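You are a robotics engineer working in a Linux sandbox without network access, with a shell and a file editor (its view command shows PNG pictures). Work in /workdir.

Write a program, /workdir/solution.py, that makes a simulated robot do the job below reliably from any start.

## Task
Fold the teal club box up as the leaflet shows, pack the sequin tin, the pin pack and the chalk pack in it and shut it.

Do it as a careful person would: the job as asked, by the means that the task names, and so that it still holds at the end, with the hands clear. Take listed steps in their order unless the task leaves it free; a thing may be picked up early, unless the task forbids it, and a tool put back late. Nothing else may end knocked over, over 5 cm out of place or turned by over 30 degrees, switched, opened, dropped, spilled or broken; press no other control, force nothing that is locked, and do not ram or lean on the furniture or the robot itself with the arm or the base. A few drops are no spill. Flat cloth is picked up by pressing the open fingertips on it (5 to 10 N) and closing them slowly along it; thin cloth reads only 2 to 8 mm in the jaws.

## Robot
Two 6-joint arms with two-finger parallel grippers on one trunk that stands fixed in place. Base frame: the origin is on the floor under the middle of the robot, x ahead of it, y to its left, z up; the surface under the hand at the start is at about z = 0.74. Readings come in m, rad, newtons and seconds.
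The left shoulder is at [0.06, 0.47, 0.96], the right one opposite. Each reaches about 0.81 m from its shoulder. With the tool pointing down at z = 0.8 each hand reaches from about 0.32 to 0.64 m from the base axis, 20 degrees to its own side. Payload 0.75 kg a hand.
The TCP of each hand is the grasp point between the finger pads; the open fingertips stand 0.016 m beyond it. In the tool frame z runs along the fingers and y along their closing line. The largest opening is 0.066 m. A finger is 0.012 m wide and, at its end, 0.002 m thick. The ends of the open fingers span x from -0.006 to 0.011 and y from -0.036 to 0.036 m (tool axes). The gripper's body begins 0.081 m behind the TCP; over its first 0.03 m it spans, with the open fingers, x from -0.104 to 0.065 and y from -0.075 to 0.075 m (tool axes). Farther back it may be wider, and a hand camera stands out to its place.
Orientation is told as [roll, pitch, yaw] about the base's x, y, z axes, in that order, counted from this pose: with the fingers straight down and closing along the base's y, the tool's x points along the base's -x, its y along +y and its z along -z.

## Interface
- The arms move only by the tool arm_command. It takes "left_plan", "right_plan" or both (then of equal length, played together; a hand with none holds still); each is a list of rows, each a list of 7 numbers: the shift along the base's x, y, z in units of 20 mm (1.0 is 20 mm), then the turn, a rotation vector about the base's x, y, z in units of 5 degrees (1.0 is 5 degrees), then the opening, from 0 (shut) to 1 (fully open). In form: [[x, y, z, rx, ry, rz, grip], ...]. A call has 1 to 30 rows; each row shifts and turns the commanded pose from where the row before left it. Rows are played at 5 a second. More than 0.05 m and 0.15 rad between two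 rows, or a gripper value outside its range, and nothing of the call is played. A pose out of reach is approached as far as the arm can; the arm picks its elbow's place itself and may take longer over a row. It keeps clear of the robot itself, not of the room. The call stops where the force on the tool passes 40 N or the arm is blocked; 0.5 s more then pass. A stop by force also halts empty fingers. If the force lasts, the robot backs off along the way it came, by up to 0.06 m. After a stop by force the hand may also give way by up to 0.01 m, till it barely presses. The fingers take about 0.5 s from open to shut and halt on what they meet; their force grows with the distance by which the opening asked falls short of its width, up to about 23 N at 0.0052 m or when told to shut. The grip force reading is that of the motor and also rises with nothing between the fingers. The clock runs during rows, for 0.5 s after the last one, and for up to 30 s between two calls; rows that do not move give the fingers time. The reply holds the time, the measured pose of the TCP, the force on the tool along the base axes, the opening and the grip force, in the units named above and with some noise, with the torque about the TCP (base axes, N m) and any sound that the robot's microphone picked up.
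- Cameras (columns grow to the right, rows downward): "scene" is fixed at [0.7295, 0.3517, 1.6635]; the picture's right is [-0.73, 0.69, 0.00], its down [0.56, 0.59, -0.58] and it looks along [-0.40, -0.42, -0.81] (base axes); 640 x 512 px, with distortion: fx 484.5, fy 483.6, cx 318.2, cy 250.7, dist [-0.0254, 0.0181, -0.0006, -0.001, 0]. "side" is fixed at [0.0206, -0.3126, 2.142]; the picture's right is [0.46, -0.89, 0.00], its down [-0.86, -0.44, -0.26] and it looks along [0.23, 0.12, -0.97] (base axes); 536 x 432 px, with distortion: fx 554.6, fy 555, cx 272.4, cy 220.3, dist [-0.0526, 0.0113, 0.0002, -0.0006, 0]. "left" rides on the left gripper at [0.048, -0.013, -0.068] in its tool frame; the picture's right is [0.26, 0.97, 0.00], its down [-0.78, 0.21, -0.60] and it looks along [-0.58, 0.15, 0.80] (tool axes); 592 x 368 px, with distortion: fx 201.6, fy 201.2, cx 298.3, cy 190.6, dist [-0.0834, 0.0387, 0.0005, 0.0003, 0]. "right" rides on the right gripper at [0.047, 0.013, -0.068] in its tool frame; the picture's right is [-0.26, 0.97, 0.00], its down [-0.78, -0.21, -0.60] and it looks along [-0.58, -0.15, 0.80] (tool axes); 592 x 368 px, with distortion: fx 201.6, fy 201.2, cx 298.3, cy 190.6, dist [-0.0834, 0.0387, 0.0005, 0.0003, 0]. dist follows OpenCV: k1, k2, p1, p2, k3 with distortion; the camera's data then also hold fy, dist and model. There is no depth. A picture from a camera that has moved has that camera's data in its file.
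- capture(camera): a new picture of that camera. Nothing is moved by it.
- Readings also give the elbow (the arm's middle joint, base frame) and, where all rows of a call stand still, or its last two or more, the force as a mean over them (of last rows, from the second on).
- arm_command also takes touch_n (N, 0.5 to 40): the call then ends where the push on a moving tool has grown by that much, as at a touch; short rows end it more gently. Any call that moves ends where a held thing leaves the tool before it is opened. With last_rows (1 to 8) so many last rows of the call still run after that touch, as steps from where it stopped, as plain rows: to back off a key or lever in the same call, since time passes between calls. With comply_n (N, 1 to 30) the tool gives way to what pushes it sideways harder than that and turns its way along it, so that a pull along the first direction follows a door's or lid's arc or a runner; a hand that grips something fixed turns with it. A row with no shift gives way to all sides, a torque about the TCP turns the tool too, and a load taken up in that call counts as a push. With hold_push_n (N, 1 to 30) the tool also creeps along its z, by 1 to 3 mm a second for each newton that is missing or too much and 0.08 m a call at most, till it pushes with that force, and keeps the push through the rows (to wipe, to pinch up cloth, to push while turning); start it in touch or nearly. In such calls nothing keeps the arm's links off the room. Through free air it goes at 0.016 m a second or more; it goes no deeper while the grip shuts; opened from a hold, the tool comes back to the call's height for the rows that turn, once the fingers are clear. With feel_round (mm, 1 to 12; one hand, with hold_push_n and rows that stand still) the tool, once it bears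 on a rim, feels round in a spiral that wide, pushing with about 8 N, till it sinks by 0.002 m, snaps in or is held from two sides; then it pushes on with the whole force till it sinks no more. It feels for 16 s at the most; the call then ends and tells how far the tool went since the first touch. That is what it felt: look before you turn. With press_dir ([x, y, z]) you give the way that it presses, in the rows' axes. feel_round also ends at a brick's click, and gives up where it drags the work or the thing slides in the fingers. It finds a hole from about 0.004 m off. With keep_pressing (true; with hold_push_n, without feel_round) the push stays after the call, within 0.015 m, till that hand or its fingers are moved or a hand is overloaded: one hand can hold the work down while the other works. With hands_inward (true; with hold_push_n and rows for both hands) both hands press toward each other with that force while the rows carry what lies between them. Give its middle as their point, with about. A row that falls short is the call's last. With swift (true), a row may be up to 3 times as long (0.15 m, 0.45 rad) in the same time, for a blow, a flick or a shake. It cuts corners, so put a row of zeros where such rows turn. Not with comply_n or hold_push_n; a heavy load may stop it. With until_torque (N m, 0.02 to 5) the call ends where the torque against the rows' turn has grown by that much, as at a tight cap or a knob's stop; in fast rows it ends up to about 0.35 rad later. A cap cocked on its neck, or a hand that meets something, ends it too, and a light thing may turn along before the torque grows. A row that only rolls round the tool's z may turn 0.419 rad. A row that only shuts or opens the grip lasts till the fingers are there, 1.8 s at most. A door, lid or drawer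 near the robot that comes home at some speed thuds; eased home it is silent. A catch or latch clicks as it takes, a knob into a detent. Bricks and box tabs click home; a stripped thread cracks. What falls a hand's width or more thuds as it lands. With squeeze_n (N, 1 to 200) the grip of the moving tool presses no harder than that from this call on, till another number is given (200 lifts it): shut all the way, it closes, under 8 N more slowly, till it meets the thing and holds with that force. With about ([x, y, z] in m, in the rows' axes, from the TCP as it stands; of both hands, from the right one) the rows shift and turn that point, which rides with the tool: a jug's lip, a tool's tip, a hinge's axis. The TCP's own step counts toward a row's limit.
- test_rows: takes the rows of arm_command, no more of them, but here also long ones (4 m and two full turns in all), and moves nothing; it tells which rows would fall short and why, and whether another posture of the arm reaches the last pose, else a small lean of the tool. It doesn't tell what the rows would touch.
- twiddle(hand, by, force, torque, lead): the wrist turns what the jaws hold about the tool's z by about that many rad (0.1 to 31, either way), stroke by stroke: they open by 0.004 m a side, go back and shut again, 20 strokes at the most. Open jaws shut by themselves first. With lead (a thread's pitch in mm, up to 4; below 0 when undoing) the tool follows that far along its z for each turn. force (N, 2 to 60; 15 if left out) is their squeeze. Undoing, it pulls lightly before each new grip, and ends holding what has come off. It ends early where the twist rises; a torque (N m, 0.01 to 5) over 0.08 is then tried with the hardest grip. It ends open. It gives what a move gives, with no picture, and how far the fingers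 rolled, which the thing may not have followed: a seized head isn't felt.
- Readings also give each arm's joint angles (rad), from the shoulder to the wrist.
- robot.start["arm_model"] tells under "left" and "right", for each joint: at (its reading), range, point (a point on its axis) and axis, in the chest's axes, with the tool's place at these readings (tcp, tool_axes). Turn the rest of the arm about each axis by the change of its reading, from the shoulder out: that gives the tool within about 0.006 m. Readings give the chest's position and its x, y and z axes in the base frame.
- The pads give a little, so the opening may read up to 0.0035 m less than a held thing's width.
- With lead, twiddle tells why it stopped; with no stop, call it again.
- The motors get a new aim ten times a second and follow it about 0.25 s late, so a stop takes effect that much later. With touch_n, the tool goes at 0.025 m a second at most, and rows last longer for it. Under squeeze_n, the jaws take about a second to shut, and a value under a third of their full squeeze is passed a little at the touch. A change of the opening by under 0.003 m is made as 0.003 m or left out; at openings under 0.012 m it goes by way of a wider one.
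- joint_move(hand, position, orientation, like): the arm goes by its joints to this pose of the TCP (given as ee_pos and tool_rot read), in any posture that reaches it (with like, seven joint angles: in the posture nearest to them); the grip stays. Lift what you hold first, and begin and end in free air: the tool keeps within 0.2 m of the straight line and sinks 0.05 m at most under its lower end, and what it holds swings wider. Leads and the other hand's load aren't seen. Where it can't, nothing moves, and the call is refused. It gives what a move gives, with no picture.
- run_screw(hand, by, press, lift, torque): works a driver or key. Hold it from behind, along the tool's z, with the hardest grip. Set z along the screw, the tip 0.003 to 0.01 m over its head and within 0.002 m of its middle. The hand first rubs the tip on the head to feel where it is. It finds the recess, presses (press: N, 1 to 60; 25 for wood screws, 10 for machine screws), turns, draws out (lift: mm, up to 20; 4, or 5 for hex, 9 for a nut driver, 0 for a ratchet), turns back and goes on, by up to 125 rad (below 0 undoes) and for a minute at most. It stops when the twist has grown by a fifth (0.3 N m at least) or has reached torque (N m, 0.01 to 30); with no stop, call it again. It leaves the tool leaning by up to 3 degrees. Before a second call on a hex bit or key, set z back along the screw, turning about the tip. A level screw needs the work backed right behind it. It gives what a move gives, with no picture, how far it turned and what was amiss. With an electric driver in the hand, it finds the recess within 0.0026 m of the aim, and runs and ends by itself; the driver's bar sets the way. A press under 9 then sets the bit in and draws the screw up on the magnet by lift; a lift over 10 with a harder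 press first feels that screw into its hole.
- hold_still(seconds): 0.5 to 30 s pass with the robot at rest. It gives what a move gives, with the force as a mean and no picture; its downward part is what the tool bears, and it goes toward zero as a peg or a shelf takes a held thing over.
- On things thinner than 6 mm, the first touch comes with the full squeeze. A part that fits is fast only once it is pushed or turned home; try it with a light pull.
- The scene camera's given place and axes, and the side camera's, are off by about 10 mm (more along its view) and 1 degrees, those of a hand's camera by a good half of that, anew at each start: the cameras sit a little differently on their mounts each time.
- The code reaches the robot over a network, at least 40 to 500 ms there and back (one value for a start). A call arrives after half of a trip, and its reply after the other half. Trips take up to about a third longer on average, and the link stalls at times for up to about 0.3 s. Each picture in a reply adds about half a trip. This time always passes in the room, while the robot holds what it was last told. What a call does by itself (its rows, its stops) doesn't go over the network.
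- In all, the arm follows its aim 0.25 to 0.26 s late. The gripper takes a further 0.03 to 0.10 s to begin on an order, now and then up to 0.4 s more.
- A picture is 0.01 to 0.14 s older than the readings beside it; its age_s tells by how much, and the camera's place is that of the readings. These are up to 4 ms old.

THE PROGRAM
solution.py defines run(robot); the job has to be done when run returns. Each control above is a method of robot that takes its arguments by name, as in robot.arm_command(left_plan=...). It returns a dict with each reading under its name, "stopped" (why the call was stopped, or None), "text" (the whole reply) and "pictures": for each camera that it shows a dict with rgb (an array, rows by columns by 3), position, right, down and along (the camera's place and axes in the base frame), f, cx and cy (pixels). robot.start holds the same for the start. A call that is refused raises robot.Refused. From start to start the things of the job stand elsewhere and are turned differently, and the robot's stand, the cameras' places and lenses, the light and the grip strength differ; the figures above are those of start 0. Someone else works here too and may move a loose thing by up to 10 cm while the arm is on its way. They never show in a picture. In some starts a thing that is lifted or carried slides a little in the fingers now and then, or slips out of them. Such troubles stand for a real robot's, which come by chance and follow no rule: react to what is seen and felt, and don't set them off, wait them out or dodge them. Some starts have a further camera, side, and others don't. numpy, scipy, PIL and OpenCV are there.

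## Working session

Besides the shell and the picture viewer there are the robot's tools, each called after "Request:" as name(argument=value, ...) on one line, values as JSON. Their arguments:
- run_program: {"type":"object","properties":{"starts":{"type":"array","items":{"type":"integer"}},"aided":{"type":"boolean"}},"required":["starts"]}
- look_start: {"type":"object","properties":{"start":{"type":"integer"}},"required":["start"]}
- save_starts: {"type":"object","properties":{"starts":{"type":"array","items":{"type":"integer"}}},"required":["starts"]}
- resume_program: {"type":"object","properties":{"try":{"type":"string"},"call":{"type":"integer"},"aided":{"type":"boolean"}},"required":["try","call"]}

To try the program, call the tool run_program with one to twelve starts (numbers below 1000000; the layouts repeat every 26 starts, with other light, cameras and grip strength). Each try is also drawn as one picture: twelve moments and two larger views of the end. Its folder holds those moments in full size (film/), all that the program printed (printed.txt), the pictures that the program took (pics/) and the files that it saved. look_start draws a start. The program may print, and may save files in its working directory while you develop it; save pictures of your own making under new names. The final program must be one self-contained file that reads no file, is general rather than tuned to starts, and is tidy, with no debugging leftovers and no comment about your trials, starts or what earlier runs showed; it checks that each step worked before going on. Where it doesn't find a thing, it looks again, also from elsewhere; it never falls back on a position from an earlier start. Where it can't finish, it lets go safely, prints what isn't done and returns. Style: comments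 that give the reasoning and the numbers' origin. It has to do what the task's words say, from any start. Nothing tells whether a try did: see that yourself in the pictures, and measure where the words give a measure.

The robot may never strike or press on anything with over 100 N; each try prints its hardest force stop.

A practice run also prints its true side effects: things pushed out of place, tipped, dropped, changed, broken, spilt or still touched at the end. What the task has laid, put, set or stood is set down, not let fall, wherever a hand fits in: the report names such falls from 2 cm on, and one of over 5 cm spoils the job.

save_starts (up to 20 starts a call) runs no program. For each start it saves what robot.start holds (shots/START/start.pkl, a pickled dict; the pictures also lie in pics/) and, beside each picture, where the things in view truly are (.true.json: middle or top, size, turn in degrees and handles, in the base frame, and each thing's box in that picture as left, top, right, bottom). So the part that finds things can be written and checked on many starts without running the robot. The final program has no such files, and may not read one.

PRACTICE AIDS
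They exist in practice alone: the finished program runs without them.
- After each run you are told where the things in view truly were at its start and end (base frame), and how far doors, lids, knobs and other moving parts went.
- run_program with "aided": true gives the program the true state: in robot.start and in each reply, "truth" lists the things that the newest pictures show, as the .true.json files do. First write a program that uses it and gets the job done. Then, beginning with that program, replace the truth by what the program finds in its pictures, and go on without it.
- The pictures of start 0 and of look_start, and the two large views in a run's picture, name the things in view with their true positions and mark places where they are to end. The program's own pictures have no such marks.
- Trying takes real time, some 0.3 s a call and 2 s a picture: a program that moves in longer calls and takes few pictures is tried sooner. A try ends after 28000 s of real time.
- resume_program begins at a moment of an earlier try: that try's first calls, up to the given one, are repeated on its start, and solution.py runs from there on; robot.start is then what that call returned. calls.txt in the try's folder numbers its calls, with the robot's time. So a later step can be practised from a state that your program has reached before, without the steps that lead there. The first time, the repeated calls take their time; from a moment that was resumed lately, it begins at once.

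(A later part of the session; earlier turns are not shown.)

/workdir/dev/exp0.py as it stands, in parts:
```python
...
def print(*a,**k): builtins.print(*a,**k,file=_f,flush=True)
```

```bash
cd /workdir/dev; cat c_box.py e_plan.py
```

```text
# ---------------------------------------------------------------- the box

CARD = 3 * MM
CREASE_STOP = 140


def mirrored(outline):
    return [(-x, y) for x, y in outline[::-1]]


def symmetric(half):
    return half + mirrored(half)


# The flat blank in mm, measured from pictures: x to its right, y toward the lid, the origin in the base's middle.
# Each panel has its parent, a point on its crease, the direction away from the crease, and its outline.
PANELS = {
    'base': (None, (0, 0), (0, 1), symmetric([(86.5, -81.6), (86.5, 81.6)])),
    'front': ('base', (0, -81.6), (0, -1), symmetric([(85, -129.6), (85, -81.6)])),
    'top': ('front', (0, -129.6), (0, -1), symmetric([(83, -136.4), (83, -129.6)])),
    'inner': ('top', (0, -136.4), (0, -1), symmetric([(30, -182.5), (32, -185), (63, -185), (65, -182.5),
                                                      (81.5, -182.5), (81.5, -136.4)])),
    'back': ('base', (0, 81.6), (0, 1), symmetric([(85, 81.6), (85, 129.6)])),
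    'lid': ('back', (0, 129.6), (0, 1), symmetric([(82, 129.6), (82, 282.5)])),
    'flap': ('lid', (0, 282.5), (0, 1), symmetric([(77, 282.5), (65, 322)])),
    'right side': ('base', (86.5, 0), (1, 0), [(86.5, -78.3), (134.5, -78.3), (134.5, 78.3), (86.5, 78.3)]),
    'right front ear': ('right side', (88.5, -78.3), (0, -1),
                        [(88.5, -78.3), (88.5, -137), (122.5, -137), (133, -118), (133, -78.3)]),
    'right back ear': ('right side', (88.5, 78.3), (0, 1),
                       [(88.5, 78.3), (133, 78.3), (133, 113), (122.5, 132), (88.5, 132)]),
    'right wing': ('lid', (82, 0), (1, 0),
                   [(82, 132.5), (91, 140), (101, 150), (112, 162), (121, 177), (121, 261), (82, 276.5)]),
}
PANELS.update({name.replace('right', 'left'): (parent.replace('right', 'left'), (-crease[0], crease[1]),
                                               (-away[0], away[1]), mirrored(outline))
               for name, (parent, crease, away, outline) in PANELS.items() if 'right' in name})
OUTLINES = {name: np.array(panel[3]) * MM for name, panel in PANELS.items()}


class Box:
    """Where the box is (x, y of the base's middle, yaw in degrees) and how far each crease is folded (degrees)."""

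    def __init__(self, state):
        self.state = {name: 0. for name in PANELS} | state
        self.axes = about(2, rad(self.state['yaw']))
        self.middle = vec(self.state['x'], self.state['y'], TABLE + CARD / 2)
        self.pose = vec(*self.middle[:2], self.state['yaw'])
        self.frames = {'base': (self.axes, self.middle)}

    def changed(self, changes):
        return Box(self.state | changes)

    def change_to(self, pose):
        change = pose - self.pose
        return vec(*change[:2], (change[2] + 180) % 360 - 180)

    def frame(self, name):
        """Rotation and shift that take a panel from its place in the flat blank to the base frame."""
        if name not in self.frames:
            parent, crease, away, _ = PANELS[name]
            axes, shift = self.frame(parent)
            fold = about(1, -away[0] * rad(self.state[name])) if away[0] else about(0, away[1] * rad(self.state[name]))
            crease = vec(*crease, 0) * MM
            self.frames[name] = axes @ fold, shift + axes @ (crease - fold @ crease)
        return self.frames[name]

    def at(self, name, x, y, z=0):
        """The point of a panel at x, y of the flat blank, z off the card's middle toward its inner face (mm)."""
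        axes, shift = self.frame(name)
        return shift + axes @ vec(x, y, z) * MM

    def away(self, name):
        return self.frame(name)[0] @ vec(*PANELS[name][2], 0)

    def inward(self, name):
        return self.frame(name)[0][:, 2]

    def corners(self, name):
        axes, shift = self.frame(name)
        return OUTLINES[name] @ axes[:, :2].T + shift

    def distance(self, points, without=()):
        """Distance from the points to the nearest panel, each taken as the rectangle round it."""
        least = np.inf
        for name in PANELS.keys() - set(without):
            axes, shift = self.frame(name)
            local = (points - shift) @ axes
            inside = np.clip(local, [*OUTLINES[name].min(0), -CARD / 2], [*OUTLINES[name].max(0), CARD / 2])
            least = np.minimum(least, norm(local - inside, axis=-1))
        return least


# ---------------------------------------------------------------- planning the moves

PLATE_FRONT, PLATE_TOP = .185, .835
UPPER_ARM_BALLS = np.arange(len(BALL_RADII)) >= len(BALL_RADII) - len(LINK_SHARES)


def room_gap(balls):
    """Each ball's distance from the table, the robot's plate and the leaflet's stand."""
    x, y, z = np.moveaxis(balls, -1, 0)
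    table = np.where(FINGERS, 1, z - TABLE)
    plate = np.where(UPPER_ARM_BALLS, 1, np.hypot(np.maximum(x - PLATE_FRONT, 0), np.maximum(z - PLATE_TOP, 0)))
    leaflet = np.maximum((.60 - x) * .87 + (z - TABLE) * .5, np.abs(y + .12) - .30)
    return np.minimum(np.minimum(table, plate), leaflet) - BALL_RADII


def arm_gap(postures, swept):
    """For each of an arm's postures, given as balls, the least distance from all that the other arm sweeps."""
    radii = np.resize(BALL_RADII, swept.size // 3)
    gaps = (cdist(postures.reshape(-1, 3), swept.reshape(-1, 3)) - radii).min(1)
    return (gaps.reshape(postures.shape[:-1]) - BALL_RADII).min(-1)


class Way:
    """Row by row: where a fingertip is, its push, the jaws' opening, how far the hand has turned (a rotation vector),
    and the box as it should then stand."""

    def __init__(self, box, point, opening=0., force=ZERO, turn=ZERO):
        self.columns = [box], [point], [opening], [force], [turn]
        self.boxes, self.points, self.openings, self.forces, self.turns = self.columns

    def to(self, point=None, force=None, opening=None, box=None, turn=None, step=.012, rows=1):
        """Goes on evenly to these values, in so many rows at least; what isn't given stays."""
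        if point is not None:
            rows = max(rows, int(np.ceil(norm(point - self.points[-1]) / step)))
        for values, last in zip(self.columns[1:], (point, opening, force, turn)):
            values.extend(np.linspace(values[-1], values[-1] if last is None else last, rows + 1)[1:])
        self.boxes.extend([box or self.boxes[-1]] * rows)
        return self

    def by(self, shift, **others):
        return self.to(self.points[-1] + shift, **others)

    def onward(self):
        """A new way that begins where this one ends."""
        return Way(*(values[-1] for values in self.columns))

    def pieces(self, rows):
        for first in range(0, len(self.points) - 1, rows):
            piece = self.onward()
            for part, values in zip(piece.columns, self.columns):
                part[:] = values[first:first + rows + 1]
            yield piece

    def samples(self):
        """The ends and a row for about every 25 mm or 15 degrees."""
        moves = norm(np.diff(self.points, axis=0), axis=1) / .025 + norm(np.diff(self.turns, axis=0), axis=1) / rad(15)
        rows = {*np.unique(np.r_[0, np.cumsum(moves)] // 1, return_index=True)[1], len(moves)}
        return [(self.boxes[row], self.points[row], self.openings[row], self.turns[row]) for row in sorted(rows)]


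class Grip:
    """How a hand follows its ways: the tool's axes and which finger leads (see pad). The merit ranks the choices."""

    def __init__(self, arm, axes, finger=0, bias=0.):
        self.arm, self.axes, self.finger, self.bias = arm, axes, finger, bias
        self.ways, self.swept, self.merit = [], None, bias

    def path(self, way, shift=ZERO):
        return self.arm.trace(np.array(way.points) + shift, spin(np.array(way.turns)) @ self.axes, np.array(way.openings),
                              np.array(way.forces), self.finger)

    def tip(self):
        return self.arm.tip(self.finger)


def pad_grips(arm, outward, tilt, leans=(0,)):
    """Grips whose outer finger has its pad toward -outward and is tilted to reach under; they may lean sideways."""
    upright = tool_axes(leaning(-outward, tilt), outward)
    return [Grip(arm, upright @ about(1, rad(lean)) * vec(finger, finger, 1), finger, -abs(lean) * .008)
            for lean in leans for finger in (1, -1)]


def wall_grips(arm, across, leans):
    """Grips that take an upright wall between the jaws, leaning along it."""
    return [Grip(arm, tool_axes(leaning(np.cross(across, UP), lean), across * way), 0, -abs(lean) * .008)
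            for lean in leans for way in (1, -1)]


def tip_grips(arm, point, tilts):
    """Grips for the shut fingers' tip at any roll, leaning more or less away from the shoulder."""
    away = deg(np.arctan2(*(point - arm.shoulder)[1::-1]))
    return [Grip(arm, tool_axes(leaning(level(away + turn), tilt), level(away + turn + 90)) @ about(2, rad(roll)), 0,
                 (tilts[0] - tilt) * .008)
            for tilt in tilts for turn in (range(-75, 76, 25) if tilt else [0]) for roll in range(0, 360, 45)]


def rated(grips, ways, things, bare=FINGERS, meanwhile=()):
    """Those grips of one arm that can follow the ways. Ample room adds 1 to the merit, the least allowed adds 0.
    The balls marked as bare may touch the box. At the ways' end the hand also keeps clear of the boxes in meanwhile."""
    arm = grips[0].arm
    axes, fingers = np.array([grip.axes for grip in grips]), np.array([grip.finger for grip in grips])
    ease, swept = np.ones(len(grips)), []
    samples = [sample for way in ways for sample in way.samples()]
    for box, point, opening, turn in samples + [(box, *samples[-1][1:]) for box in meanwhile]:
        q = arm.postures(point, spin(turn) @ axes, opening, fingers)
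        balls = arm.balls(q, opening)
        gap = np.minimum(room_gap(balls) - .004, np.where(bare, 1, box.distance(balls) - BALL_RADII - .002))
        ease = np.min([ease, joint_room(q) / .25, gap.min(-1) / .02, thing_gap(balls, things).min(-1) / .01], axis=0)
        swept.append(balls)
    for grip, room, balls in zip(grips, ease, np.swapaxes(swept, 0, 1)):
        grip.ways, grip.swept, grip.merit = ways, balls, grip.bias + room
    return [grip for grip, room in zip(grips, ease) if room > 0]


def thing_gap(balls, things):
    gap = np.ones(balls.shape[:-1])
    for thing in things:
        gap = np.minimum(gap, thing.distance(balls) - BALL_RADII)
    return gap


def best_pair(workers, holders, fit=lambda worker, holder: 0):
    """The working and the holding grip that have most merit together and keep clear of each other."""
    best, found = -np.inf, None
    holders = sorted(holders, key=lambda grip: -grip.merit)
    for worker in sorted(workers, key=lambda grip: -grip.merit):
        merits = [(worker.merit + holder.merit + fit(worker, holder), holder) for holder in holders
                  if holder.arm is not worker.arm]
        merits.sort(key=lambda entry: -entry[0])
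        for first in range(0, len(merits), 100):
            batch = [(merit, holder) for merit, holder in merits[first:first + 100] if merit > best]
            if not batch:
                break
            gaps = arm_gap(np.array([holder.swept[-1] for _, holder in batch]), worker.swept)
            for (merit, holder), gap in zip(batch, gaps):
                merit += min(0, (gap - .04) / .02)
                if gap > .012 and merit > best:
                    best, found = merit, (worker, holder)
    log('pair', len(workers), len(holders), round(best, 2), *([found[0].arm.name, round(found[0].merit, 2), round(found[1].merit, 2), arm_gap(found[1].swept[-1], found[0].swept) * 1000] if found else []))
    return found
```

```bash
cd /workdir/dev; cat f_hands.py
```

```text
# ---------------------------------------------------------------- the hands at work

HOLD = 22           # N on the card: the table's friction then takes most of the other hand's push
SLIDE = 14          # N on the card for sliding it
TABLE_FRICTION = .44
TILTS = 15, 28, 40, 50


class Hands(Rig):
    """Both arms with what is known of the things on the table."""

    def __init__(self, robot):
        super().__init__(robot)
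        self.box = None
        self.items = {}
        self.front_hand, self.lid_hand = self.arms['right'], self.arms['left']
        self.holds = {}     # for a hand that presses on the box: its grip

    def obstacles(self):
        return list(self.items.values())

    def clearance(self, arm, path):
        """Row by row, how far a path keeps from everything else."""
        balls, other = arm.balls(path.q, path.opening), self.other(arm)
        gaps = [room_gap(balls), thing_gap(balls, self.obstacles()), balls[..., 2] - TABLE - BALL_RADII]
        if self.box:
            gaps.append(self.box.distance(balls) - BALL_RADII)
        return np.minimum(np.min(gaps, axis=(0, 2)), arm_gap(balls, other.balls(other.q, other.opening)) - .01)

    def home(self, arm):
        """High and to the hand's own side, out of the other hand's and the cameras' way."""
        return arm.postures(vec(.33, -.40, .93) * arm.mirror, DOWN, 0)

    def route(self, arm, goal, opening):
        """The shortest of some ways round that keeps 25 mm from everything, or else as far as its two ends do."""
        def raised(q, rise, back):
            place, axes = arm.pose(q)
            return arm.solve(place + UP * rise + unit((arm.shoulder - place) * vec(1, 1, 0)) * back, axes)

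        start, home = arm.goal.q[-1], self.home(arm)
        detours = [[[]] + [[via] for via in (raised(q, rise, back) for rise in (.04, .09, .16) for back in (0, .06))
                           if joint_room(via) > 0] for q in (start, goal)]
        routes = [[start, *out, *middle, *back, goal] for out in detours[0] for back in detours[1] for middle in ([], [home])]
        paths = sorted((sum((swing(a, b, opening) for a, b in zip(r[1:], r[2:])), swing(r[0], r[1], opening))
                        for r in routes), key=len)
        wanted = min(.025, self.clearance(arm, Path([start, goal], opening)).min() - .002)
        gaps = []
        for path in paths:
            gaps.append(self.clearance(arm, path).min())
            if gaps[-1] >= wanted:
                return path
        if max(gaps) < min(.004, wanted):
            raise Trouble(f'the {arm.name} arm has no free way')
        return paths[np.argmax(gaps)]

    def go(self, arm, goal, opening):
        """Takes an arm through free air to a posture."""
        arm.trim = np.zeros(6)
        for _ in range(3):
            if self.play({arm: self.route(arm, goal, opening)}):
                return arm.learn_aim()
        raise Trouble(f'the {arm.name} arm was stopped on its way')

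    def park(self, *arms):
        for arm in arms or self.arms.values():
            self.let_go(arm)
            if np.abs(arm.goal.q[-1] - self.home(arm)).max() > .01:
                self.go(arm, self.home(arm), arm.goal.opening[-1])

    def approach(self, grip):
        """Brings the hand to the start of its first way; the other hand makes room if it has to."""
        first, other = grip.path(grip.ways[0])[:1], self.other(grip.arm)
        if other not in self.holds and arm_gap(other.balls(other.q, other.opening), grip.swept) < .05:
            self.park(other)
        self.go(grip.arm, first.q[0], first.opening[0])

    def follow(self, grip, way, shift=ZERO):
        """Follows a way and returns how far from its end the fingertip is left. A holding hand pushes back."""
        paths = {grip.arm: grip.path(way, shift)[1:]}
        for arm, hold in self.holds.items():
            forces = -UP * HOLD - np.array(way.forces[1:]) * vec(.5, .5, 0)
            paths[arm] = Path(np.repeat(arm.goal.q, len(forces), 0), 0., arm.torques(arm.goal.q, forces))
        if not self.play(paths):
            raise Trouble(f'the {grip.arm.name} hand was stopped')
        return grip.tip() - way.points[-1] - shift

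    def holding_grips(self, spots, arms, meanwhile):
        """All grips with which a hand can press on one of the spots (panel, x, y) of the box."""
        found = []
        for arm in arms:
            for spot in spots:
                point = self.box.at(*spot, 1.5)
                way = Way(self.box, point + UP * .07).to(point + UP * .004, step=.015)
                found += rated(tip_grips(arm, point, TILTS), [way], self.obstacles(), TIPS, meanwhile)
        return found

    def hold(self, grip):
        if self.holds.get(grip.arm) is grip:
            return
        self.let_go(grip.arm)
        self.approach(grip)
        down = grip.ways[0].onward().by(-UP * .004).to(force=-UP * HOLD, rows=3)
        self.play({grip.arm: grip.path(grip.ways[0]) + grip.path(down)})
        self.holds[grip.arm], grip.place = grip, grip.arm.tip()
        say(self, 'hold', grip.arm)

    def let_go(self, arm):
        grip = self.holds.pop(arm, None)
        if grip:
            self.play({arm: grip.path(Way(self.box, arm.tip()).by(UP * .002).by(UP * .066, step=.02))})

    def underway(self, pose):
        """The box at every 8 mm or 2.5 degrees of its way to a pose (x, y, yaw)."""
        first = self.box.pose
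        change = self.box.change_to(pose)
        return [self.box.changed(dict(zip(('x', 'y', 'yaw'), first + change * share)))
                for share in steps(0, 1, 1 / max(norm(change[:2]) / .008, abs(change[2]) / 2.5, 4))]

    def shift(self, pose):
        """One hand takes a side wall between its jaws and moves the box by it."""
        boxes, grips = self.underway(pose), []
        for sign, wall in (1, 'right side'), (-1, 'left side'):
            for y in (-35, 0, 35):
                points = [box.at(wall, sign * 110, y) for box in boxes]
                down = Way(self.box, points[0] + UP * .07, .03).to(points[0])
                along = down.onward().to(opening=0., rows=4)
                for box, point in zip(boxes[1:], points[1:]):
                    along.to(point, box=box, turn=turn_between(self.box.axes, box.axes))
                up = along.onward().to(rows=2).to(opening=.03, rows=3).by(UP * .07, step=.02)
                for arm in self.arms.values():
                    grips += rated(wall_grips(arm, self.box.axes[:, 0], range(-40, 41, 10)), [down, along, up], self.obstacles())
        if not grips:
            raise Trouble('no hand reaches a side wall to move the box')
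        grip = max(grips, key=lambda grip: grip.merit)
        for arm in self.arms.values():
            self.let_go(arm)
        self.approach(grip)
        for way in grip.ways:
            self.follow(grip, way)
            say(self, 'shift', grip, ['right side', 'left side'])
        self.box = boxes[-1]

    def slide(self, pose, spots):
        """Both hands press on the card and take it to a new place; a fingertip grips the card better than the table does.
        The spots are two lists of (panel, x, y)."""
        boxes = self.underway(pose)
        choices = []
        for arm, places in zip((self.front_hand, self.lid_hand), spots):
            choices.append([])
            for spot in places:
                points = [box.at(*spot, 1.5) for box in boxes]
                down = Way(self.box, points[0] + UP * .07).to(points[0] + UP * .004, step=.015)
                along = down.onward().by(-UP * .004).to(force=-UP * SLIDE, rows=3)
                for box, point, last in zip(boxes[1:], points[1:], points):
                    along.to(point, (unit(point - last) * TABLE_FRICTION - UP) * SLIDE, box=box)
                along.to(rows=2)
                up = along.onward().by(UP * .002, force=ZERO).by(UP * .06, step=.02)
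                choices[-1] += rated(tip_grips(arm, points[0], TILTS), [down, along, up], self.obstacles(), TIPS)
        pair = best_pair(sorted(choices[0], key=lambda grip: -grip.merit)[:20], choices[1])
        if not pair:
            raise Trouble('the hands cannot both reach the box to slide it')
        for arm in self.arms.values():
            self.let_go(arm)
        for grip in pair:
            self.approach(grip)
        for part in range(3):
            self.play({grip.arm: grip.path(grip.ways[part])[1:] for grip in pair})
            [say(self, 'slide', grip) for grip in pair if part == 1]
        self.box = boxes[-1]
```

```bash
cd /workdir/dev; cat g_fold.py x_dbg.py t_job.py t5.py t6.py
```

```text
# ---------------------------------------------------------------- folding

CREASE_TORQUE = 1.3     # N m that it takes to turn a crease, for each metre of its length


def crease_force(box, crease, point):
    """The push square to the card with which a fingertip at that point keeps a crease turning."""
    parent, spot, away, _ = PANELS[crease]
    length = np.ptp(OUTLINES[crease] @ away[::-1])
    lever = np.cross(np.cross(box.away(crease), box.inward(crease)), point - box.at(parent, *spot))
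    return lever * CREASE_TORQUE * length / (lever @ lever)


def prying_ways(box, crease, edge, top, push):
    """A flat panel leaves no gap for a finger. So the fingertip pushes against its cut edge and lifts it by friction."""
    foot, out = box.at(*edge, -1.5), box.away(crease)
    down = Way(box, foot + out * .008 + UP * .06, FULL_OPENING).by(-UP * .055)
    touch = down.onward().by(-UP * .005, force=-UP * 4, rows=2).to(foot, -out * 4 - UP * 4, step=.003)
    touch.to(force=-out * 7 - UP * 4, rows=2).to(force=-out * 7 - UP * 11, rows=3).to(force=-out * push - UP * 11, rows=2)
    touch.to(force=-out * push - UP * 4, rows=3)
    lift = touch.onward()
    for angle in steps(0, top, top / 14):
        bent = box.changed({crease: angle})
        point = bent.at(*edge, -1.5)
        lift.to(point, crease_force(bent, crease, point) * min(1, .6 + angle / 10) - bent.away(crease) * push, box=bent)
    lift.to(rows=3)
    off = lift.onward().by(bent.away(crease) * .008, force=ZERO, rows=3)
    return [down, touch, lift, off.to(foot + out * .008 + UP * (point - foot)[2])]


def sweeping_way(box, crease, edge, top, tilt):
    """The pad goes under a raised edge and carries it round; past upright the fingertip presses on the card's face."""
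    rest, out = box.state[crease], box.changed({crease: 0}).away(crease)
    rim, down = box.at(*edge, -1.5), leaning(-out, tilt)
    under = min(rim[2] - TABLE - MM, .014)
    way = Way(box, rim + out * .01 + UP * .015, FULL_OPENING).to(rim + out * .008 + down * under, step=.008)
    way.to(rim + down * under, step=.003)
    for angle in steps(rest, top, 4.5 * .048 / norm(rim - box.at(crease, *PANELS[crease][1]))):
        bent = box.changed({crease: angle})
        rim = bent.at(*edge, -1.5)
        point = rim + (down if angle < 90 - tilt else -bent.away(crease)) * np.interp(angle, [50, 80], [under, .014])
        turning = crease_force(bent, crease, rim if angle < 90 - tilt else point)
        way.to(point, turning - bent.away(crease) * norm(turning) * np.interp(angle, [20, 60], [1.5, 0]), box=bent)
    return way


def easing_way(way, rest, crease):
    """Back along a sweep till the crease is at rest, so that the panel doesn't snap back, and then up."""
    back = way.onward()
    for box, point in list(zip(way.boxes, way.points))[::-3]:
        if box.state[crease] > rest - 25:
            back.to(point, ZERO, box=box, step=.02)
    return back.by(UP * .04, step=.02)


def ear_ways(box, ear, grip=None):
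    """A fingertip goes round an ear's upright crease and back. It pushes low down and far out, and sinks all the while:
    higher up, or rising, it would turn the side wall instead. The way stands back by as much as the grip's finger
    sticks out toward the ear."""
    _, (x, y), _, _ = PANELS[ear]
    rest, top = box.state[ear], 144

    def tip(angle, height):
        bent = box.changed({ear: angle})
        point = bent.at(ear, np.sign(x) * 95, y + np.sign(y) * np.interp(angle, [30, 90], [42, 37]), -1.5)
        if grip:
            point = point - bent.inward(ear) * (FINGER_CORNERS * vec(1, grip.finger, 1) @ grip.axes.T @ bent.inward(ear)).max()
        return vec(*point[:2], TABLE + height)

    way = Way(box, tip(rest - 30, .09), .04).by(-UP * .04, step=.015).to(tip(rest - 15, .016))
    for angle in steps(rest - 8, top, 8):
        point, bent = tip(angle, np.interp(angle, [70, top], [.016, .012])), box.changed({ear: angle})
        way.to(point, crease_force(bent, ear, point) * (angle > rest), box=box.changed({ear: max(angle, rest)}))
    back = way.onward()
    for angle in steps(top, 50, 20)[1:]:
        back.to(tip(angle, np.interp(angle, [80, top], [.007, .012])), ZERO, box=box.changed({ear: max(angle, 80)}), step=.02)
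    return [way, back.by(UP * .08, step=.02)]


def rolled(box, angle):
    """The box with its front wall upright and the inner wall turned over it by that angle, on its two creases."""
    top = min(angle * .6, 90)
    return box.changed({'front': 89, 'top': top, 'inner': angle - top})


def rolling_way(box, x):
    """The leading fingertip turns the inner wall over and down while the other one comes down outside the front wall.
    The jaws then close on the two."""
    def tip(bent):
        return bent.at('inner', x, -165, -1.5)

    forward, rest = -box.changed({'front': 0}).away('front'), box.state['top'] + box.state['inner']
    way = Way(box, tip(box) - forward * .035 + UP * .05, .05).by(-UP * .05)
    for angle in steps(box.state['front'] - 8, 88, 5):
        bent = box.changed({'front': angle})
        way.to(tip(bent), crease_force(bent, 'front', tip(bent)) * (angle > box.state['front']), box=bent)
    outside = rolled(box, 0).at('front', x, -110, -1.5)
    for angle in steps(rest, 148, 7):
        bent = rolled(box, angle)
        gap = (tip(bent) - outside) @ forward
        way.to(tip(bent), crease_force(bent, 'inner', tip(bent)) * (UP if angle > 90 else .85) - bent.away('inner') * np.interp(angle, [30, 60, 100], [0, 2.5, 0]),
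               np.interp(angle, [100, 135], [.05, gap + .008]), bent)
    return way.to(vec(*way.points[-1][:2], TABLE + .009), ZERO, step=.004)


class Folder(Hands):

    def bring(self, pose):
        """Takes the box to where both hands reach the next steps well."""
        for _ in range(3):
            change = self.box.change_to(pose)
            if norm(change[:2]) < .012 and abs(change[2]) < 3.5:
                return
            if min(self.box.state['left side'], self.box.state['right side']) > 60:
                self.shift(pose)
            else:
                self.slide(pose, [[('base', x, y) for x in (-30, 30) for y in (-30, 20)],
                                  [('lid', x, y) for x in (-35, 35) for y in (170, 230)]])
            self.look()

    def pair_up(self, workers, spots, fit=lambda worker, holder: 0):
        """Picks one of the working grips, sets the other hand on one of the spots to hold the box, and returns the two.
        A hold that is already there is kept if it will do."""
        meanwhile = workers and [box for way in workers[0].ways for box, *_ in way.samples()]
        holders = self.holding_grips(spots, {self.other(grip.arm) for grip in workers}, meanwhile[::2])
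        for grip in self.holds.values():
            holders += rated([grip], grip.ways, self.obstacles(), TIPS, meanwhile)
        pair = best_pair(workers, holders, lambda worker, holder: fit(worker, holder) + .5 * (holder in self.holds.values()))
        if not pair:
            raise Trouble('the hands cannot both reach the box')
        self.let_go(pair[0].arm)
        self.hold(pair[1])
        return pair

    def fold_up(self, crease, edges, spots, top, pried=None, press=0):
        box, tilt, pried = self.box, 8, pried or crease
        out, workers = box.changed({crease: 0}).away(crease), []
        for edge in edges:
            sweep = sweeping_way(box.changed({pried: 14}), crease, edge, top, tilt)
            ways = prying_ways(box, pried, edge, 40, 12) + [sweep, easing_way(sweep, top * .6, crease)]
            for arm in self.arms.values():
                workers += rated(pad_grips(arm, out, tilt), ways, self.obstacles())

        def fit(worker, holder):
            # A hold that is out of line with the push lets the blank turn.
            across = abs(np.cross(worker.ways[0].points[-1] - holder.ways[0].points[-1], out)[2])
            return -(across / .06) ** 2
        worker, holder = self.pair_up(workers, spots, fit)
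        down, touch, lift, off, sweep, ease = worker.ways
        names = [crease] + ['top', 'inner'] * (crease == 'front')
        for attempt in range(3):
            self.approach(worker)
            self.follow(worker, down)
            miss = self.follow(worker, touch)
            say(self, 'touch', worker, names)
            shift = out * (miss @ out) + UP * miss[2]
            if norm(shift) < .015:
                miss = self.follow(worker, lift, shift)
                say(self, 'lift', worker, names)
            if miss @ out > -.015:
                break
            self.follow(worker, Way(self.box, worker.tip(), FULL_OPENING).by(UP * .06))
        else:
            raise Trouble('slipped')
        self.follow(worker, off, shift)
        self.follow(worker, sweep.to(force=sweep.forces[-1] + unit(sweep.forces[-1]) * press, rows=3), shift)
        self.take(self.robot.hold_still(seconds=4))
        say(self, 'dwell', worker, names)
        self.follow(worker, ease, shift)
        self.look()

    def fold_side(self, side):
        sign = 1 if side == 'right' else -1
        self.fold_up(side + ' side', [(side + ' side', 134.5 * sign, y) for y in (-55, -28, 0, 28, 55)],
                     [('base', x * sign, y) for x in (-45, -10) for y in (-50, -25, 0, 25, 50)], 154, press=8)

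    def square_side(self, side):
        """Pushes a side wall in till its ears stop it. Friction in the crease leaves it wherever other work has pushed
        it out to, up to some 15 degrees."""
        wall, sign, workers = side + ' side', 1 if side == 'right' else -1, []
        out = self.box.axes[:, 0] * sign
        for y in (-45, 0, 45):
            first, last = (self.box.changed({wall: angle}).at(wall, sign * 124, y, -1.5) for angle in (self.box.state[wall] - 15, 93))
            push = Way(self.box, first + UP * .05, .03).by(-UP * .05).to(last, -out * 4, step=.004).to(rows=2)
            back = push.onward().to(first, ZERO, step=.004).by(UP * .05, step=.02)
            for arm in self.arms.values():
                workers += rated(pad_grips(arm, out, 8, range(-40, 41, 10)), [push, back], self.obstacles())
        worker, holder = self.pair_up(workers, [('base', x, y) for x in (-35, 0, 35) for y in (-30, 10, 50)])
        self.approach(worker)
        for way in worker.ways:
            self.follow(worker, way)
            say(self, 'square', worker, [wall])

    def fold_ear(self, ear):
        box, workers = self.box, []
        ways = ear_ways(box, ear)
        across, along = (unit(box.changed({ear: angle}).inward(ear) * vec(1, 1, 0)) for angle in (0, 90))
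        for arm in self.arms.values():
            grips = [Grip(arm, tool_axes(leaning(across, 13) + along * np.tan(rad(lean)), -(across + along * .4) * finger),
                          finger, -abs(lean - 32) * .012) for lean in (0, 10, 20, 32, 40, 46) for finger in (1, -1)]
            workers += rated(grips, ways, self.obstacles())
        spots = [('base', x, y) for x in (-35, 0, 35) for y in (-45, 0, 45)] + [('back', 0, 105), ('front', 0, -105)]
        worker, holder = self.pair_up(workers, spots, lambda _, grip: -(norm(grip.ways[0].points[-1] - ways[0].points[-1]) / .25) ** 2)
        worker.ways = ear_ways(box, ear, worker)
        self.approach(worker)
        self.follow(worker, worker.ways[0])
        self.take(self.robot.hold_still(seconds=2))
        say(self, 'ear', worker, [ear, PANELS[ear][0]])
        self.follow(worker, worker.ways[1])
        self.look()

    def fold_front(self):
        self.fold_up('front', [('inner', 0, -182.5)], [('base', x, y) for x in (-25, 0, 25) for y in (30, 55)], 100, 'top')

    def roll_over(self):
        box = self.box
        way = rolling_way(box, 0)
        out = box.changed({'front': 0}).away('front')
        workers = rated(pad_grips(self.front_hand, -out, 0), [way], self.obstacles())
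        worker, holder = self.pair_up(workers, [('base', x, y) for x in (-25, 0, 25) for y in (30, 55)])
        self.approach(worker)
        for piece in way.pieces(10):
            self.follow(worker, piece)
            b = piece.boxes[-1].state
            say(self, 'roll %d %d w%.0f/%.0f' % (b['front'], b['top'] + b['inner'], piece.openings[-1] * 1e3, worker.arm.opening * 1e3), worker, ['front', 'top', 'inner', 'right front ear', 'left front ear', 'right side', 'left side'])
        self.jaws(worker.arm, 0)
        say(self, 'pinch %.1f' % (worker.arm.opening * 1e3), worker, ['front', 'top', 'inner', 'right front ear', 'left front ear', 'right side', 'left side'])
        self.jaws(worker.arm, way.openings[-1])
        self.follow(worker, way.onward().by(UP * .08, step=.02))
        self.look()
import builtins, pickle, time, os, sys
_f = open('out.txt', 'w')
np.set_printoptions(precision=1, suppress=True, linewidth=220)
def log(*a, **k): builtins.print(*[round(float(x), 2) if isinstance(x, float) else x for x in a], **k, file=_f, flush=True)
def odd(r): return [l[:200] for l in r['text'].split('\n') if not l.startswith(('left_', 'right_', 'chest', 'time', 'left joints', 'right joints'))] or ''
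NAMES = {n: n for n in PANELS if n != 'base'} | {'front': 'front wall', 'top': 'wall top', 'inner': 'inner wall', 'back': 'back wall', 'flap': 'lid flap', 'left wing': 'left lid wing', 'right wing': 'right lid wing'}
TRUTH = {}
def truth(r):
    TRUTH.update({t['name'].replace('teal club box ', ''): t for t in r.get('truth') or []}); return TRUTH
def true_box(r):
    T = truth(r)
    if 'teal club box' not in T: return None
    b = T['teal club box']; now = {t['name'].replace('teal club box ', '') for t in r.get('truth') or []}
    st = {n: T[m]['now'] for n, m in NAMES.items() if m in T} | {'x': b['centre'][0], 'y': b['centre'][1], 'yaw': b['yaw']}
    use = [n for n in NAMES if NAMES[n] in now and PANELS[n][0] == 'base']
    if use:
        def res(x):
            B = Box(st | dict(zip(('x', 'y', 'yaw'), x)))
            return np.concatenate([(B.at(n, *PANELS[n][1]) - T[NAMES[n]]['pivot'])[:2] for n in use] + [x[:2] - b['centre'][:2], [(x[2] - b['yaw']) * .001]])
        st |= dict(zip(('x', 'y', 'yaw'), least_squares(res, [st['x'], st['y'], st['yaw']], x_scale=[.001, .001, 1]).x))
    return Box(st)
def say(rig, tag, arm, names=(), last=[None]):
    finger = getattr(arm, 'finger', 0); arm = getattr(arm, 'arm', arm)
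    T = truth(rig.reply); B = true_box(rig.reply) or rig.box; g = arm.goal; tip = pad(finger, g.opening[-1]); loc = lambda p: (p - B.middle) @ B.axes * 1000 + [0, 0, 1.5]
    c = lambda v: ' '.join('%.1f' % x for x in v); now = vec(B.state['x'] * 1000, B.state['y'] * 1000, B.state['yaw'], T.get('teal club box', {}).get('tilt', 0))
    moved = last[0] is None or np.abs(now - last[0]).max() > 1.4
    if moved: last[0] = now
    log(tag, '%.0fs' % rig.reply['time_s'], arm.name[0], 'tip', c(loc(arm.tip(finger))), '| miss', c(loc(arm.point(arm.q, pad(finger, arm.opening))) - loc(arm.point(g.q[-1], tip))), '| F', ' '.join('%.0f' % x for x in arm.force @ B.axes), '|', c([B.state[n] for n in names]), *(['| box', c(now)] if moved else []), *odd(rig.reply))
class Counted:
    def __init__(self, robot, n=0): self._r, self.n, self.start, self.Refused = robot, n, robot.start, robot.Refused
    def __getattr__(self, k):
        f = getattr(self._r, k)
        def call(**a): self.n += 1; return f(**a)
        return call
class _P(pickle.Pickler):
    def persistent_id(self, o):
        if isinstance(o, type) and globals().get(o.__name__) is o and o.__module__ == __name__: return o.__name__
        if isinstance(o, Counted): return 'robot'
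class _U(pickle.Unpickler):
    def persistent_load(self, k): return self.robot if k == 'robot' else globals()[k]
def mark(job, name):
    reply, job.reply = job.reply, None
    with open(name + '.ckpt', 'wb') as f: _P(f).dump((job.robot.n, TRUTH, job))
    job.reply = reply; log('=== mark', name, 'call', job.robot.n, '%.0fs' % reply['time_s'])
def restore(robot, run, name):
    u = _U(open('/workdir/runs/%s/%s.ckpt' % (run, name), 'rb')); u.robot = Counted(robot); u.robot.n, T, job = u.load(); TRUTH.update(T); job.take(robot.start); return job
REC = []
def record(rig, paths):
    for a in paths: REC.append(dict(arm=a.name, t=rig.reply['time_s'], aim=a.solve(*a.aim), q=a.solve(a.read_place, a.read_axes), goal=a.goal.q[-1] - a.zero, F=a.force, T=vec(*rig.reply[a.name + '_torque']), h=a.heading.copy(), ff=a.goal.torque[-1], doubt=a.aim_doubt.copy(), trim=a.trim.copy()))
    with open('rec.pkl', 'ab') as f: pickle.dump(REC[-len(paths):], f)
class Job(Folder):
    def look(self):
        r = self.robot.capture(camera='side'); self.box = true_box(r)
        log('box %.0f %.0f %.1f |' % (self.box.state['x'] * 1e3, self.box.state['y'] * 1e3, self.box.state['yaw']), ' '.join('%s %.0f' % (k, v) for k, v in self.box.state.items() if k in PANELS and abs(v) > 1.5))
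def fresh(robot):
    job = Job(Counted(robot)); L, R = job.arms['left'], job.arms['right']; truth(robot.start)
    L.zero=rad([.1,-.1,.1,-1.3,1.1,3.8]); R.zero=rad([-1.1,-.3,.3,3,-.1,-.5])
    for a in (L,R): a.goal=Path(a.q,FULL_OPENING)
    job.park(); job.look(); return job
def run(robot):
    try: main(robot)
    except Trouble as e: log('TROUBLE', e)
def main(robot):
    job = restore(robot,'035_start23','square')
    job.roll_over()
    mark(job,'rolled')
def main(robot):
    job = restore(robot,'036_start23','rolled'); L, R = job.arms['left'], job.arms['right']; box=job.box
    N=['front','top','inner']
    job.park(R); job.let_go(L)
    def view():
        eye=box.at('base',35,35,95); fw=unit(box.at('base',35,-75,5)-eye)
        gs=[Grip(L,tool_axes(leaning(-box.axes[:,1],t),box.axes[:,0]*s)) for t in (10,) for s in (1,-1)]
        gs=[g for g in rated(gs,[Way(box,box.at('base',15,-5,35),FULL_OPENING).by(UP*.001)],[]) if g.axes[:,0]@box.axes[:,1]>0]
        job.approach(gs[0]); job.robot.capture(camera='left'); job.park(L)
    view()
    for y,f in ((-76.5,10),(-76.5,22)):
        p=box.at('base',0,y,51); way=Way(box,p+UP*.04).to(p+UP*.003).to(p,step=.002).to(force=-UP*f,rows=5).to(rows=3)
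        g=max(rated([Grip(R,tool_axes(-UP,box.axes[:,0]*s)) for s in (1,-1)],[way],[]),key=lambda g:g.merit)
        job.approach(g); job.follow(g,way); say(job,'press',g,N); log([k for k in job.reply if not k.startswith(('left','right'))])
        job.follow(g,way.onward().by(UP*.002,force=ZERO,rows=2).by(UP*.04)); say(job,'up',g,N)
    job.park(R); view(); job.look()
```

View /tmp/leaf.png

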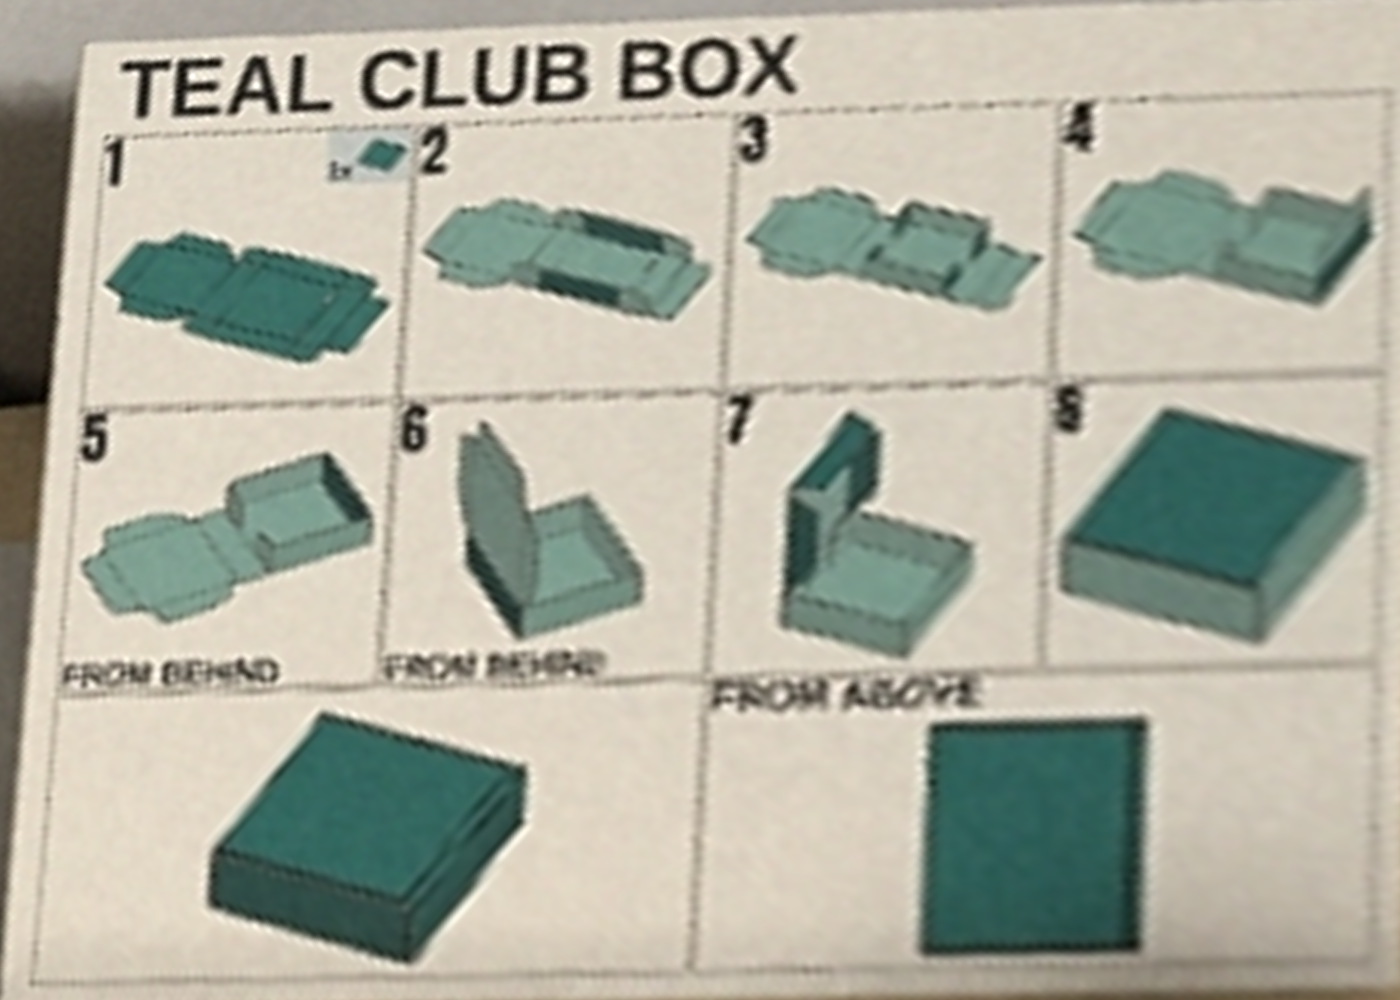

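```bash
cd /workdir; cat runs/036_start23/out.txt; cat runs/037_start23/out.txt; cat runs/035_start23/out.txt | tail -25; ls runs/037_start23/pics; python3 -c "
import json;d=json.load(open('shots/23/pics/000_side.true.json'))
for t in (d if isinstance(d,list) else d.get('things',d)): print(t)
" | cut -c1-420
```

```text
pair 2 471 1.4 right 1.0 0.8 22.12
roll 51 10 w50/50 372s r tip -0.0 -127.2 71.0 | miss 0.2 2.2 1.4 | F -2 -2 -0 | 64.6 9.5 1.8 86.0 86.8 85.5 87.1 | box 401.2 -65.4 0.9 0.0
roll 89 17 w50/50 375s r tip -3.4 -69.3 82.3 | miss -3.4 5.5 -1.8 | F -1 -5 1 | 90.6 17.0 6.7 90.7 90.1 85.2 86.9
roll 89 85 w50/50 378s r tip -3.4 -48.3 51.9 | miss -3.2 0.5 -5.8 | F -1 -0 5 | 90.1 77.8 12.4 94.6 89.9 87.6 88.7
roll 89 148 w33/33 381s r tip -2.3 -53.6 22.0 | miss -2.1 5.2 -1.1 | F -1 2 5 | 89.9 97.8 47.8 91.0 89.6 90.4 90.0
roll 89 148 w33/33 382s r tip -1.8 -53.2 10.4 | miss -1.6 5.4 1.5 | F -0 2 4 | 89.9 97.6 56.6 89.6 89.6 90.4 90.0
pinch 8.4 384s r tip -0.7 -72.6 8.8 | miss -0.5 2.6 -0.1 | F -4 -3 12 | 90.0 70.0 110.1 89.6 89.6 89.8 89.8
box 401 -65 0.9 | front 90 top 70 inner 108 right side 90 right front ear 90 right back ear 77 left side 90 left front ear 90 left back ear 80
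=== mark rolled call 114 387s
dwell 313s r tip 0.2 -56.8 83.0 | miss 1.2 -3.0 -0.3 | F -1 -4 0 | 93.5 20.6 9.9
box 401 -65 0.7 | front 52 top 9 right side 75 right front ear 77 right back ear 77 left side 79 left front ear 81 left back ear 81
=== mark front call 89 316s
pair 23 1478 1.92 right 0.92 1.0 42.81
hold 332s l tip -34.7 10.8 2.6 | miss 0.7 0.8 -0.4 | F 1 0 22 | 
square 339s r tip 87.6 -43.3 37.4 | miss 1.5 1.7 -1.5 | F 8 4 1 | 92.0
square 342s r tip 106.9 -45.9 83.2 | miss 0.5 -0.9 -0.1 | F 1 0 -2 | 86.6
pair 74 1478 1.86 right 0.92 0.94 41.02
hold 354s l tip 0.5 50.6 2.8 | miss 0.5 0.6 -0.3 | F -0 1 22 | 
square 362s r tip -85.7 -48.2 36.8 | miss 0.5 -3.3 -2.3 | F -3 -1 -2 | 91.9
square 365s r tip -104.7 -46.7 83.8 | miss 0.1 -2.2 -0.7 | F -0 -1 -1 | 87.9
box 401 -65 0.9 | front 51 top 9 right side 86 right front ear 84 right back ear 77 left side 88 left front ear 86 left back ear 80
=== mark square call 104 365s
pair 2 471 1.37 right 1.0 0.8 21.47
roll 50 10 w50/50 371s r tip 1.7 -166.8 77.4 | miss 1.9 -1.1 -1.4 | F 0 0 1 | 50.7 8.8 1.4 84.4 85.6 86.5 87.9
roll 42 10 w50/49 373s r tip 2.9 -146.7 60.6 | miss 3.1 -7.2 -0.6 | F -3 -5 5 | 52.4 9.8 1.9 84.4 85.5 86.1 87.6
roll 60 10 w50/50 374s r tip -1.7 -116.5 75.7 | miss -1.5 1.6 -0.6 | F -2 -2 -0 | 70.5 9.7 1.9 86.8 87.4 85.2 86.9
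roll 78 10 w50/50 376s r tip -1.5 -90.5 82.3 | miss -1.3 2.5 -1.6 | F -1 -1 0 | 83.9 10.5 2.3 88.7 88.9 85.1 86.8
roll 89 16 w50/50 378s r tip -4.4 -69.6 82.6 | miss -4.4 5.3 -1.5 | F -1 -4 2 | 90.6 16.7 6.5 90.7 90.1 85.1 86.8
roll 89 44 w50/50 379s r tip -4.4 -57.4 74.9 | miss -4.2 3.6 -2.6 | F -1 -3 5 | 90.6 35.3 12.3 91.9 90.5 85.1 86.8
roll 89 71 w50/50 381s r tip -4.3 -49.3 59.8 | miss -4.1 2.2 -5.7 | F -2 -0 5 | 90.5 63.4 12.3 94.4 91.4 86.1 87.7
roll 89 98 w46/46 382s r tip -4.2 -49.6 42.9 | miss -4.0 -1.5 -7.8 | F -0 -0 4 | 88.6 95.2 12.0 91.8 89.7 89.8 89.8
roll 89 125 w32/32 384s r tip -3.2 -51.0 31.8 | miss -3.0 0.5 -4.4 | F -3 -1 8 | 88.0 97.6 31.9 90.1 90.1 90.2 90.2
STOP stopped in row 4 (right hand): the held thing left the tool; the commanded pose is now the measured one
TROUBLE the right hand was stopped
153_side.json
153_side.png
{'name': 'teal club box', 'centre': [0.392, -0.147, 0.741], 'size': [0.173, 0.163, 0.003], 'yaw': -6.0, 'tilt': 0, 'foot_top_z': [0.74, 0.743], 'box': [272, 156, 345, 233]}
{'name': 'sequin tin', 'centre': [0.557, -0.383, 0.75], 'size': [0.05, 0.05, 0.02], 'yaw': -59.0, 'tilt': 0, 'foot_top_z': [0.74, 0.76], 'box': [392, 114, 415, 135]}
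{'name': 'teal club box inside', 'top': [0.392, -0.145, 0.743], 'size': [0.146, 0.126], 'yaw': -6.0}
{'name': 'pin pack', 'centre': [0.311, -0.419, 0.75], 'size': [0.062, 0.042, 0.02], 'yaw': -86.0, 'tilt': 0, 'foot_top_z': [0.74, 0.76], 'box': [409, 215, 439, 235]}
{'name': 'chalk pack', 'centre': [0.303, 0.243, 0.749], 'size': [0.07, 0.036, 0.019], 'yaw': -34.0, 'tilt': 0, 'foot_top_z': [0.74, 0.759], 'box': [136, 217, 153, 234]}
{'name': 'teal club box left lid wing', 'centre': [0.313, 0.071, 0.741], 'handles': [[0.301, 0.084, 0.741]], 'moves': 'turns', 'axis': [0.1, 0.99, 0.0], 'pivot': [0.331, 0.067, 0.741], 'now': 0.0, 'shut_open': [90.0, 0.0]}
{'name': 'teal club box left back ear', 'centre': [0.293, -0.031, 0.741], 'handles': [[0.304, -0.012, 0.741]], 'moves': 'turns', 'axis': [0.99, -0.1, 0.0], 'pivot': [0.289, -0.058, 0.741], 'now': 0.0, 'shut_open': [90.0, 0.0], 'box': [248, 228, 273, 246]}
{'name': 'teal club box lid', 'centre': [0.413, 0.058, 0.741], 'moves': 'turns', 'axis': [0.99, -0.1, 0.0], 'pivot': [0.405, -0.018, 0.741], 'now': 0.0, 'shut_open': [90.0, 0.0], 'box': [190, 153, 257, 219]}
{'name': 'teal club box back wall', 'centre': [0.403, -0.042, 0.741], 'moves': 'turns', 'axis': [0.99, -0.1, 0.0], 'pivot': [0.4, -0.066, 0.741], 'now': -0.0, 'shut_open': [90.0, 0.0], 'box': [254, 154, 277, 227]}
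{'name': 'teal club box inner wall', 'centre': [0.376, -0.306, 0.741], 'handles': [[0.374, -0.322, 0.741]], 'moves': 'turns', 'axis': [-0.99, 0.1, 0.0], 'pivot': [0.378, -0.283, 0.741], 'now': 0.0, 'shut_open': [90.0, 0.0], 'box': [363, 165, 387, 234]}
{'name': 'teal club box left side', 'centre': [0.282, -0.136, 0.741], 'moves': 'turns', 'axis': [0.1, 0.99, 0.0], 'pivot': [0.306, -0.138, 0.741], 'now': 0.0, 'shut_open': [90.0, 0.0], 'box': [271, 227, 339, 253]}
{'name': 'teal club box lid flap', 'centre': [0.423, 0.154, 0.741], 'handles': [[0.424, 0.166, 0.741]], 'moves': 'turns', 'axis': [0.99, -0.1, 0.0], 'pivot': [0.421, 0.134, 0.741], 'now': 0.0, 'shut_open': [90.0, 0.0], 'box': [173, 154, 193, 204]}
{'name': 'teal club box wall top', 'centre': [0.378, -0.28, 0.741], 'moves': 'turns', 'axis': [-0.99, 0.1, 0.0], 'pivot': [0.379, -0.276, 0.741], 'now': -0.0, 'shut_open': [90.0, 0.0], 'box': [360, 164, 367, 234]}
{'name': 'teal club box front wall', 'centre': [0.381, -0.252, 0.741], 'moves': 'turns', 'axis': [-0.99, 0.1, 0.0], 'pivot': [0.384, -0.228, 0.741], 'now': -0.0, 'shut_open': [90.0, 0.0], 'box': [340, 162, 365, 235]}
{'name': 'teal club box right front ear', 'centre': [0.491, -0.265, 0.741], 'handles': [[0.484, -0.287, 0.741]], 'moves': 'turns', 'axis': [-0.99, 0.1, 0.0], 'pivot': [0.495, -0.236, 0.741], 'now': -0.0, 'shut_open': [90.0, 0.0], 'box': [344, 143, 369, 163]}
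{'name': 'teal club box right lid wing', 'centre': [0.513, 0.051, 0.741], 'handles': [[0.528, 0.061, 0.741]], 'moves': 'turns', 'axis': [-0.1, -0.99, 0.0], 'pivot': [0.494, 0.05, 0.741], 'now': 0.0, 'shut_open': [90.0, 0.0], 'box': [204, 136, 255, 156]}
```

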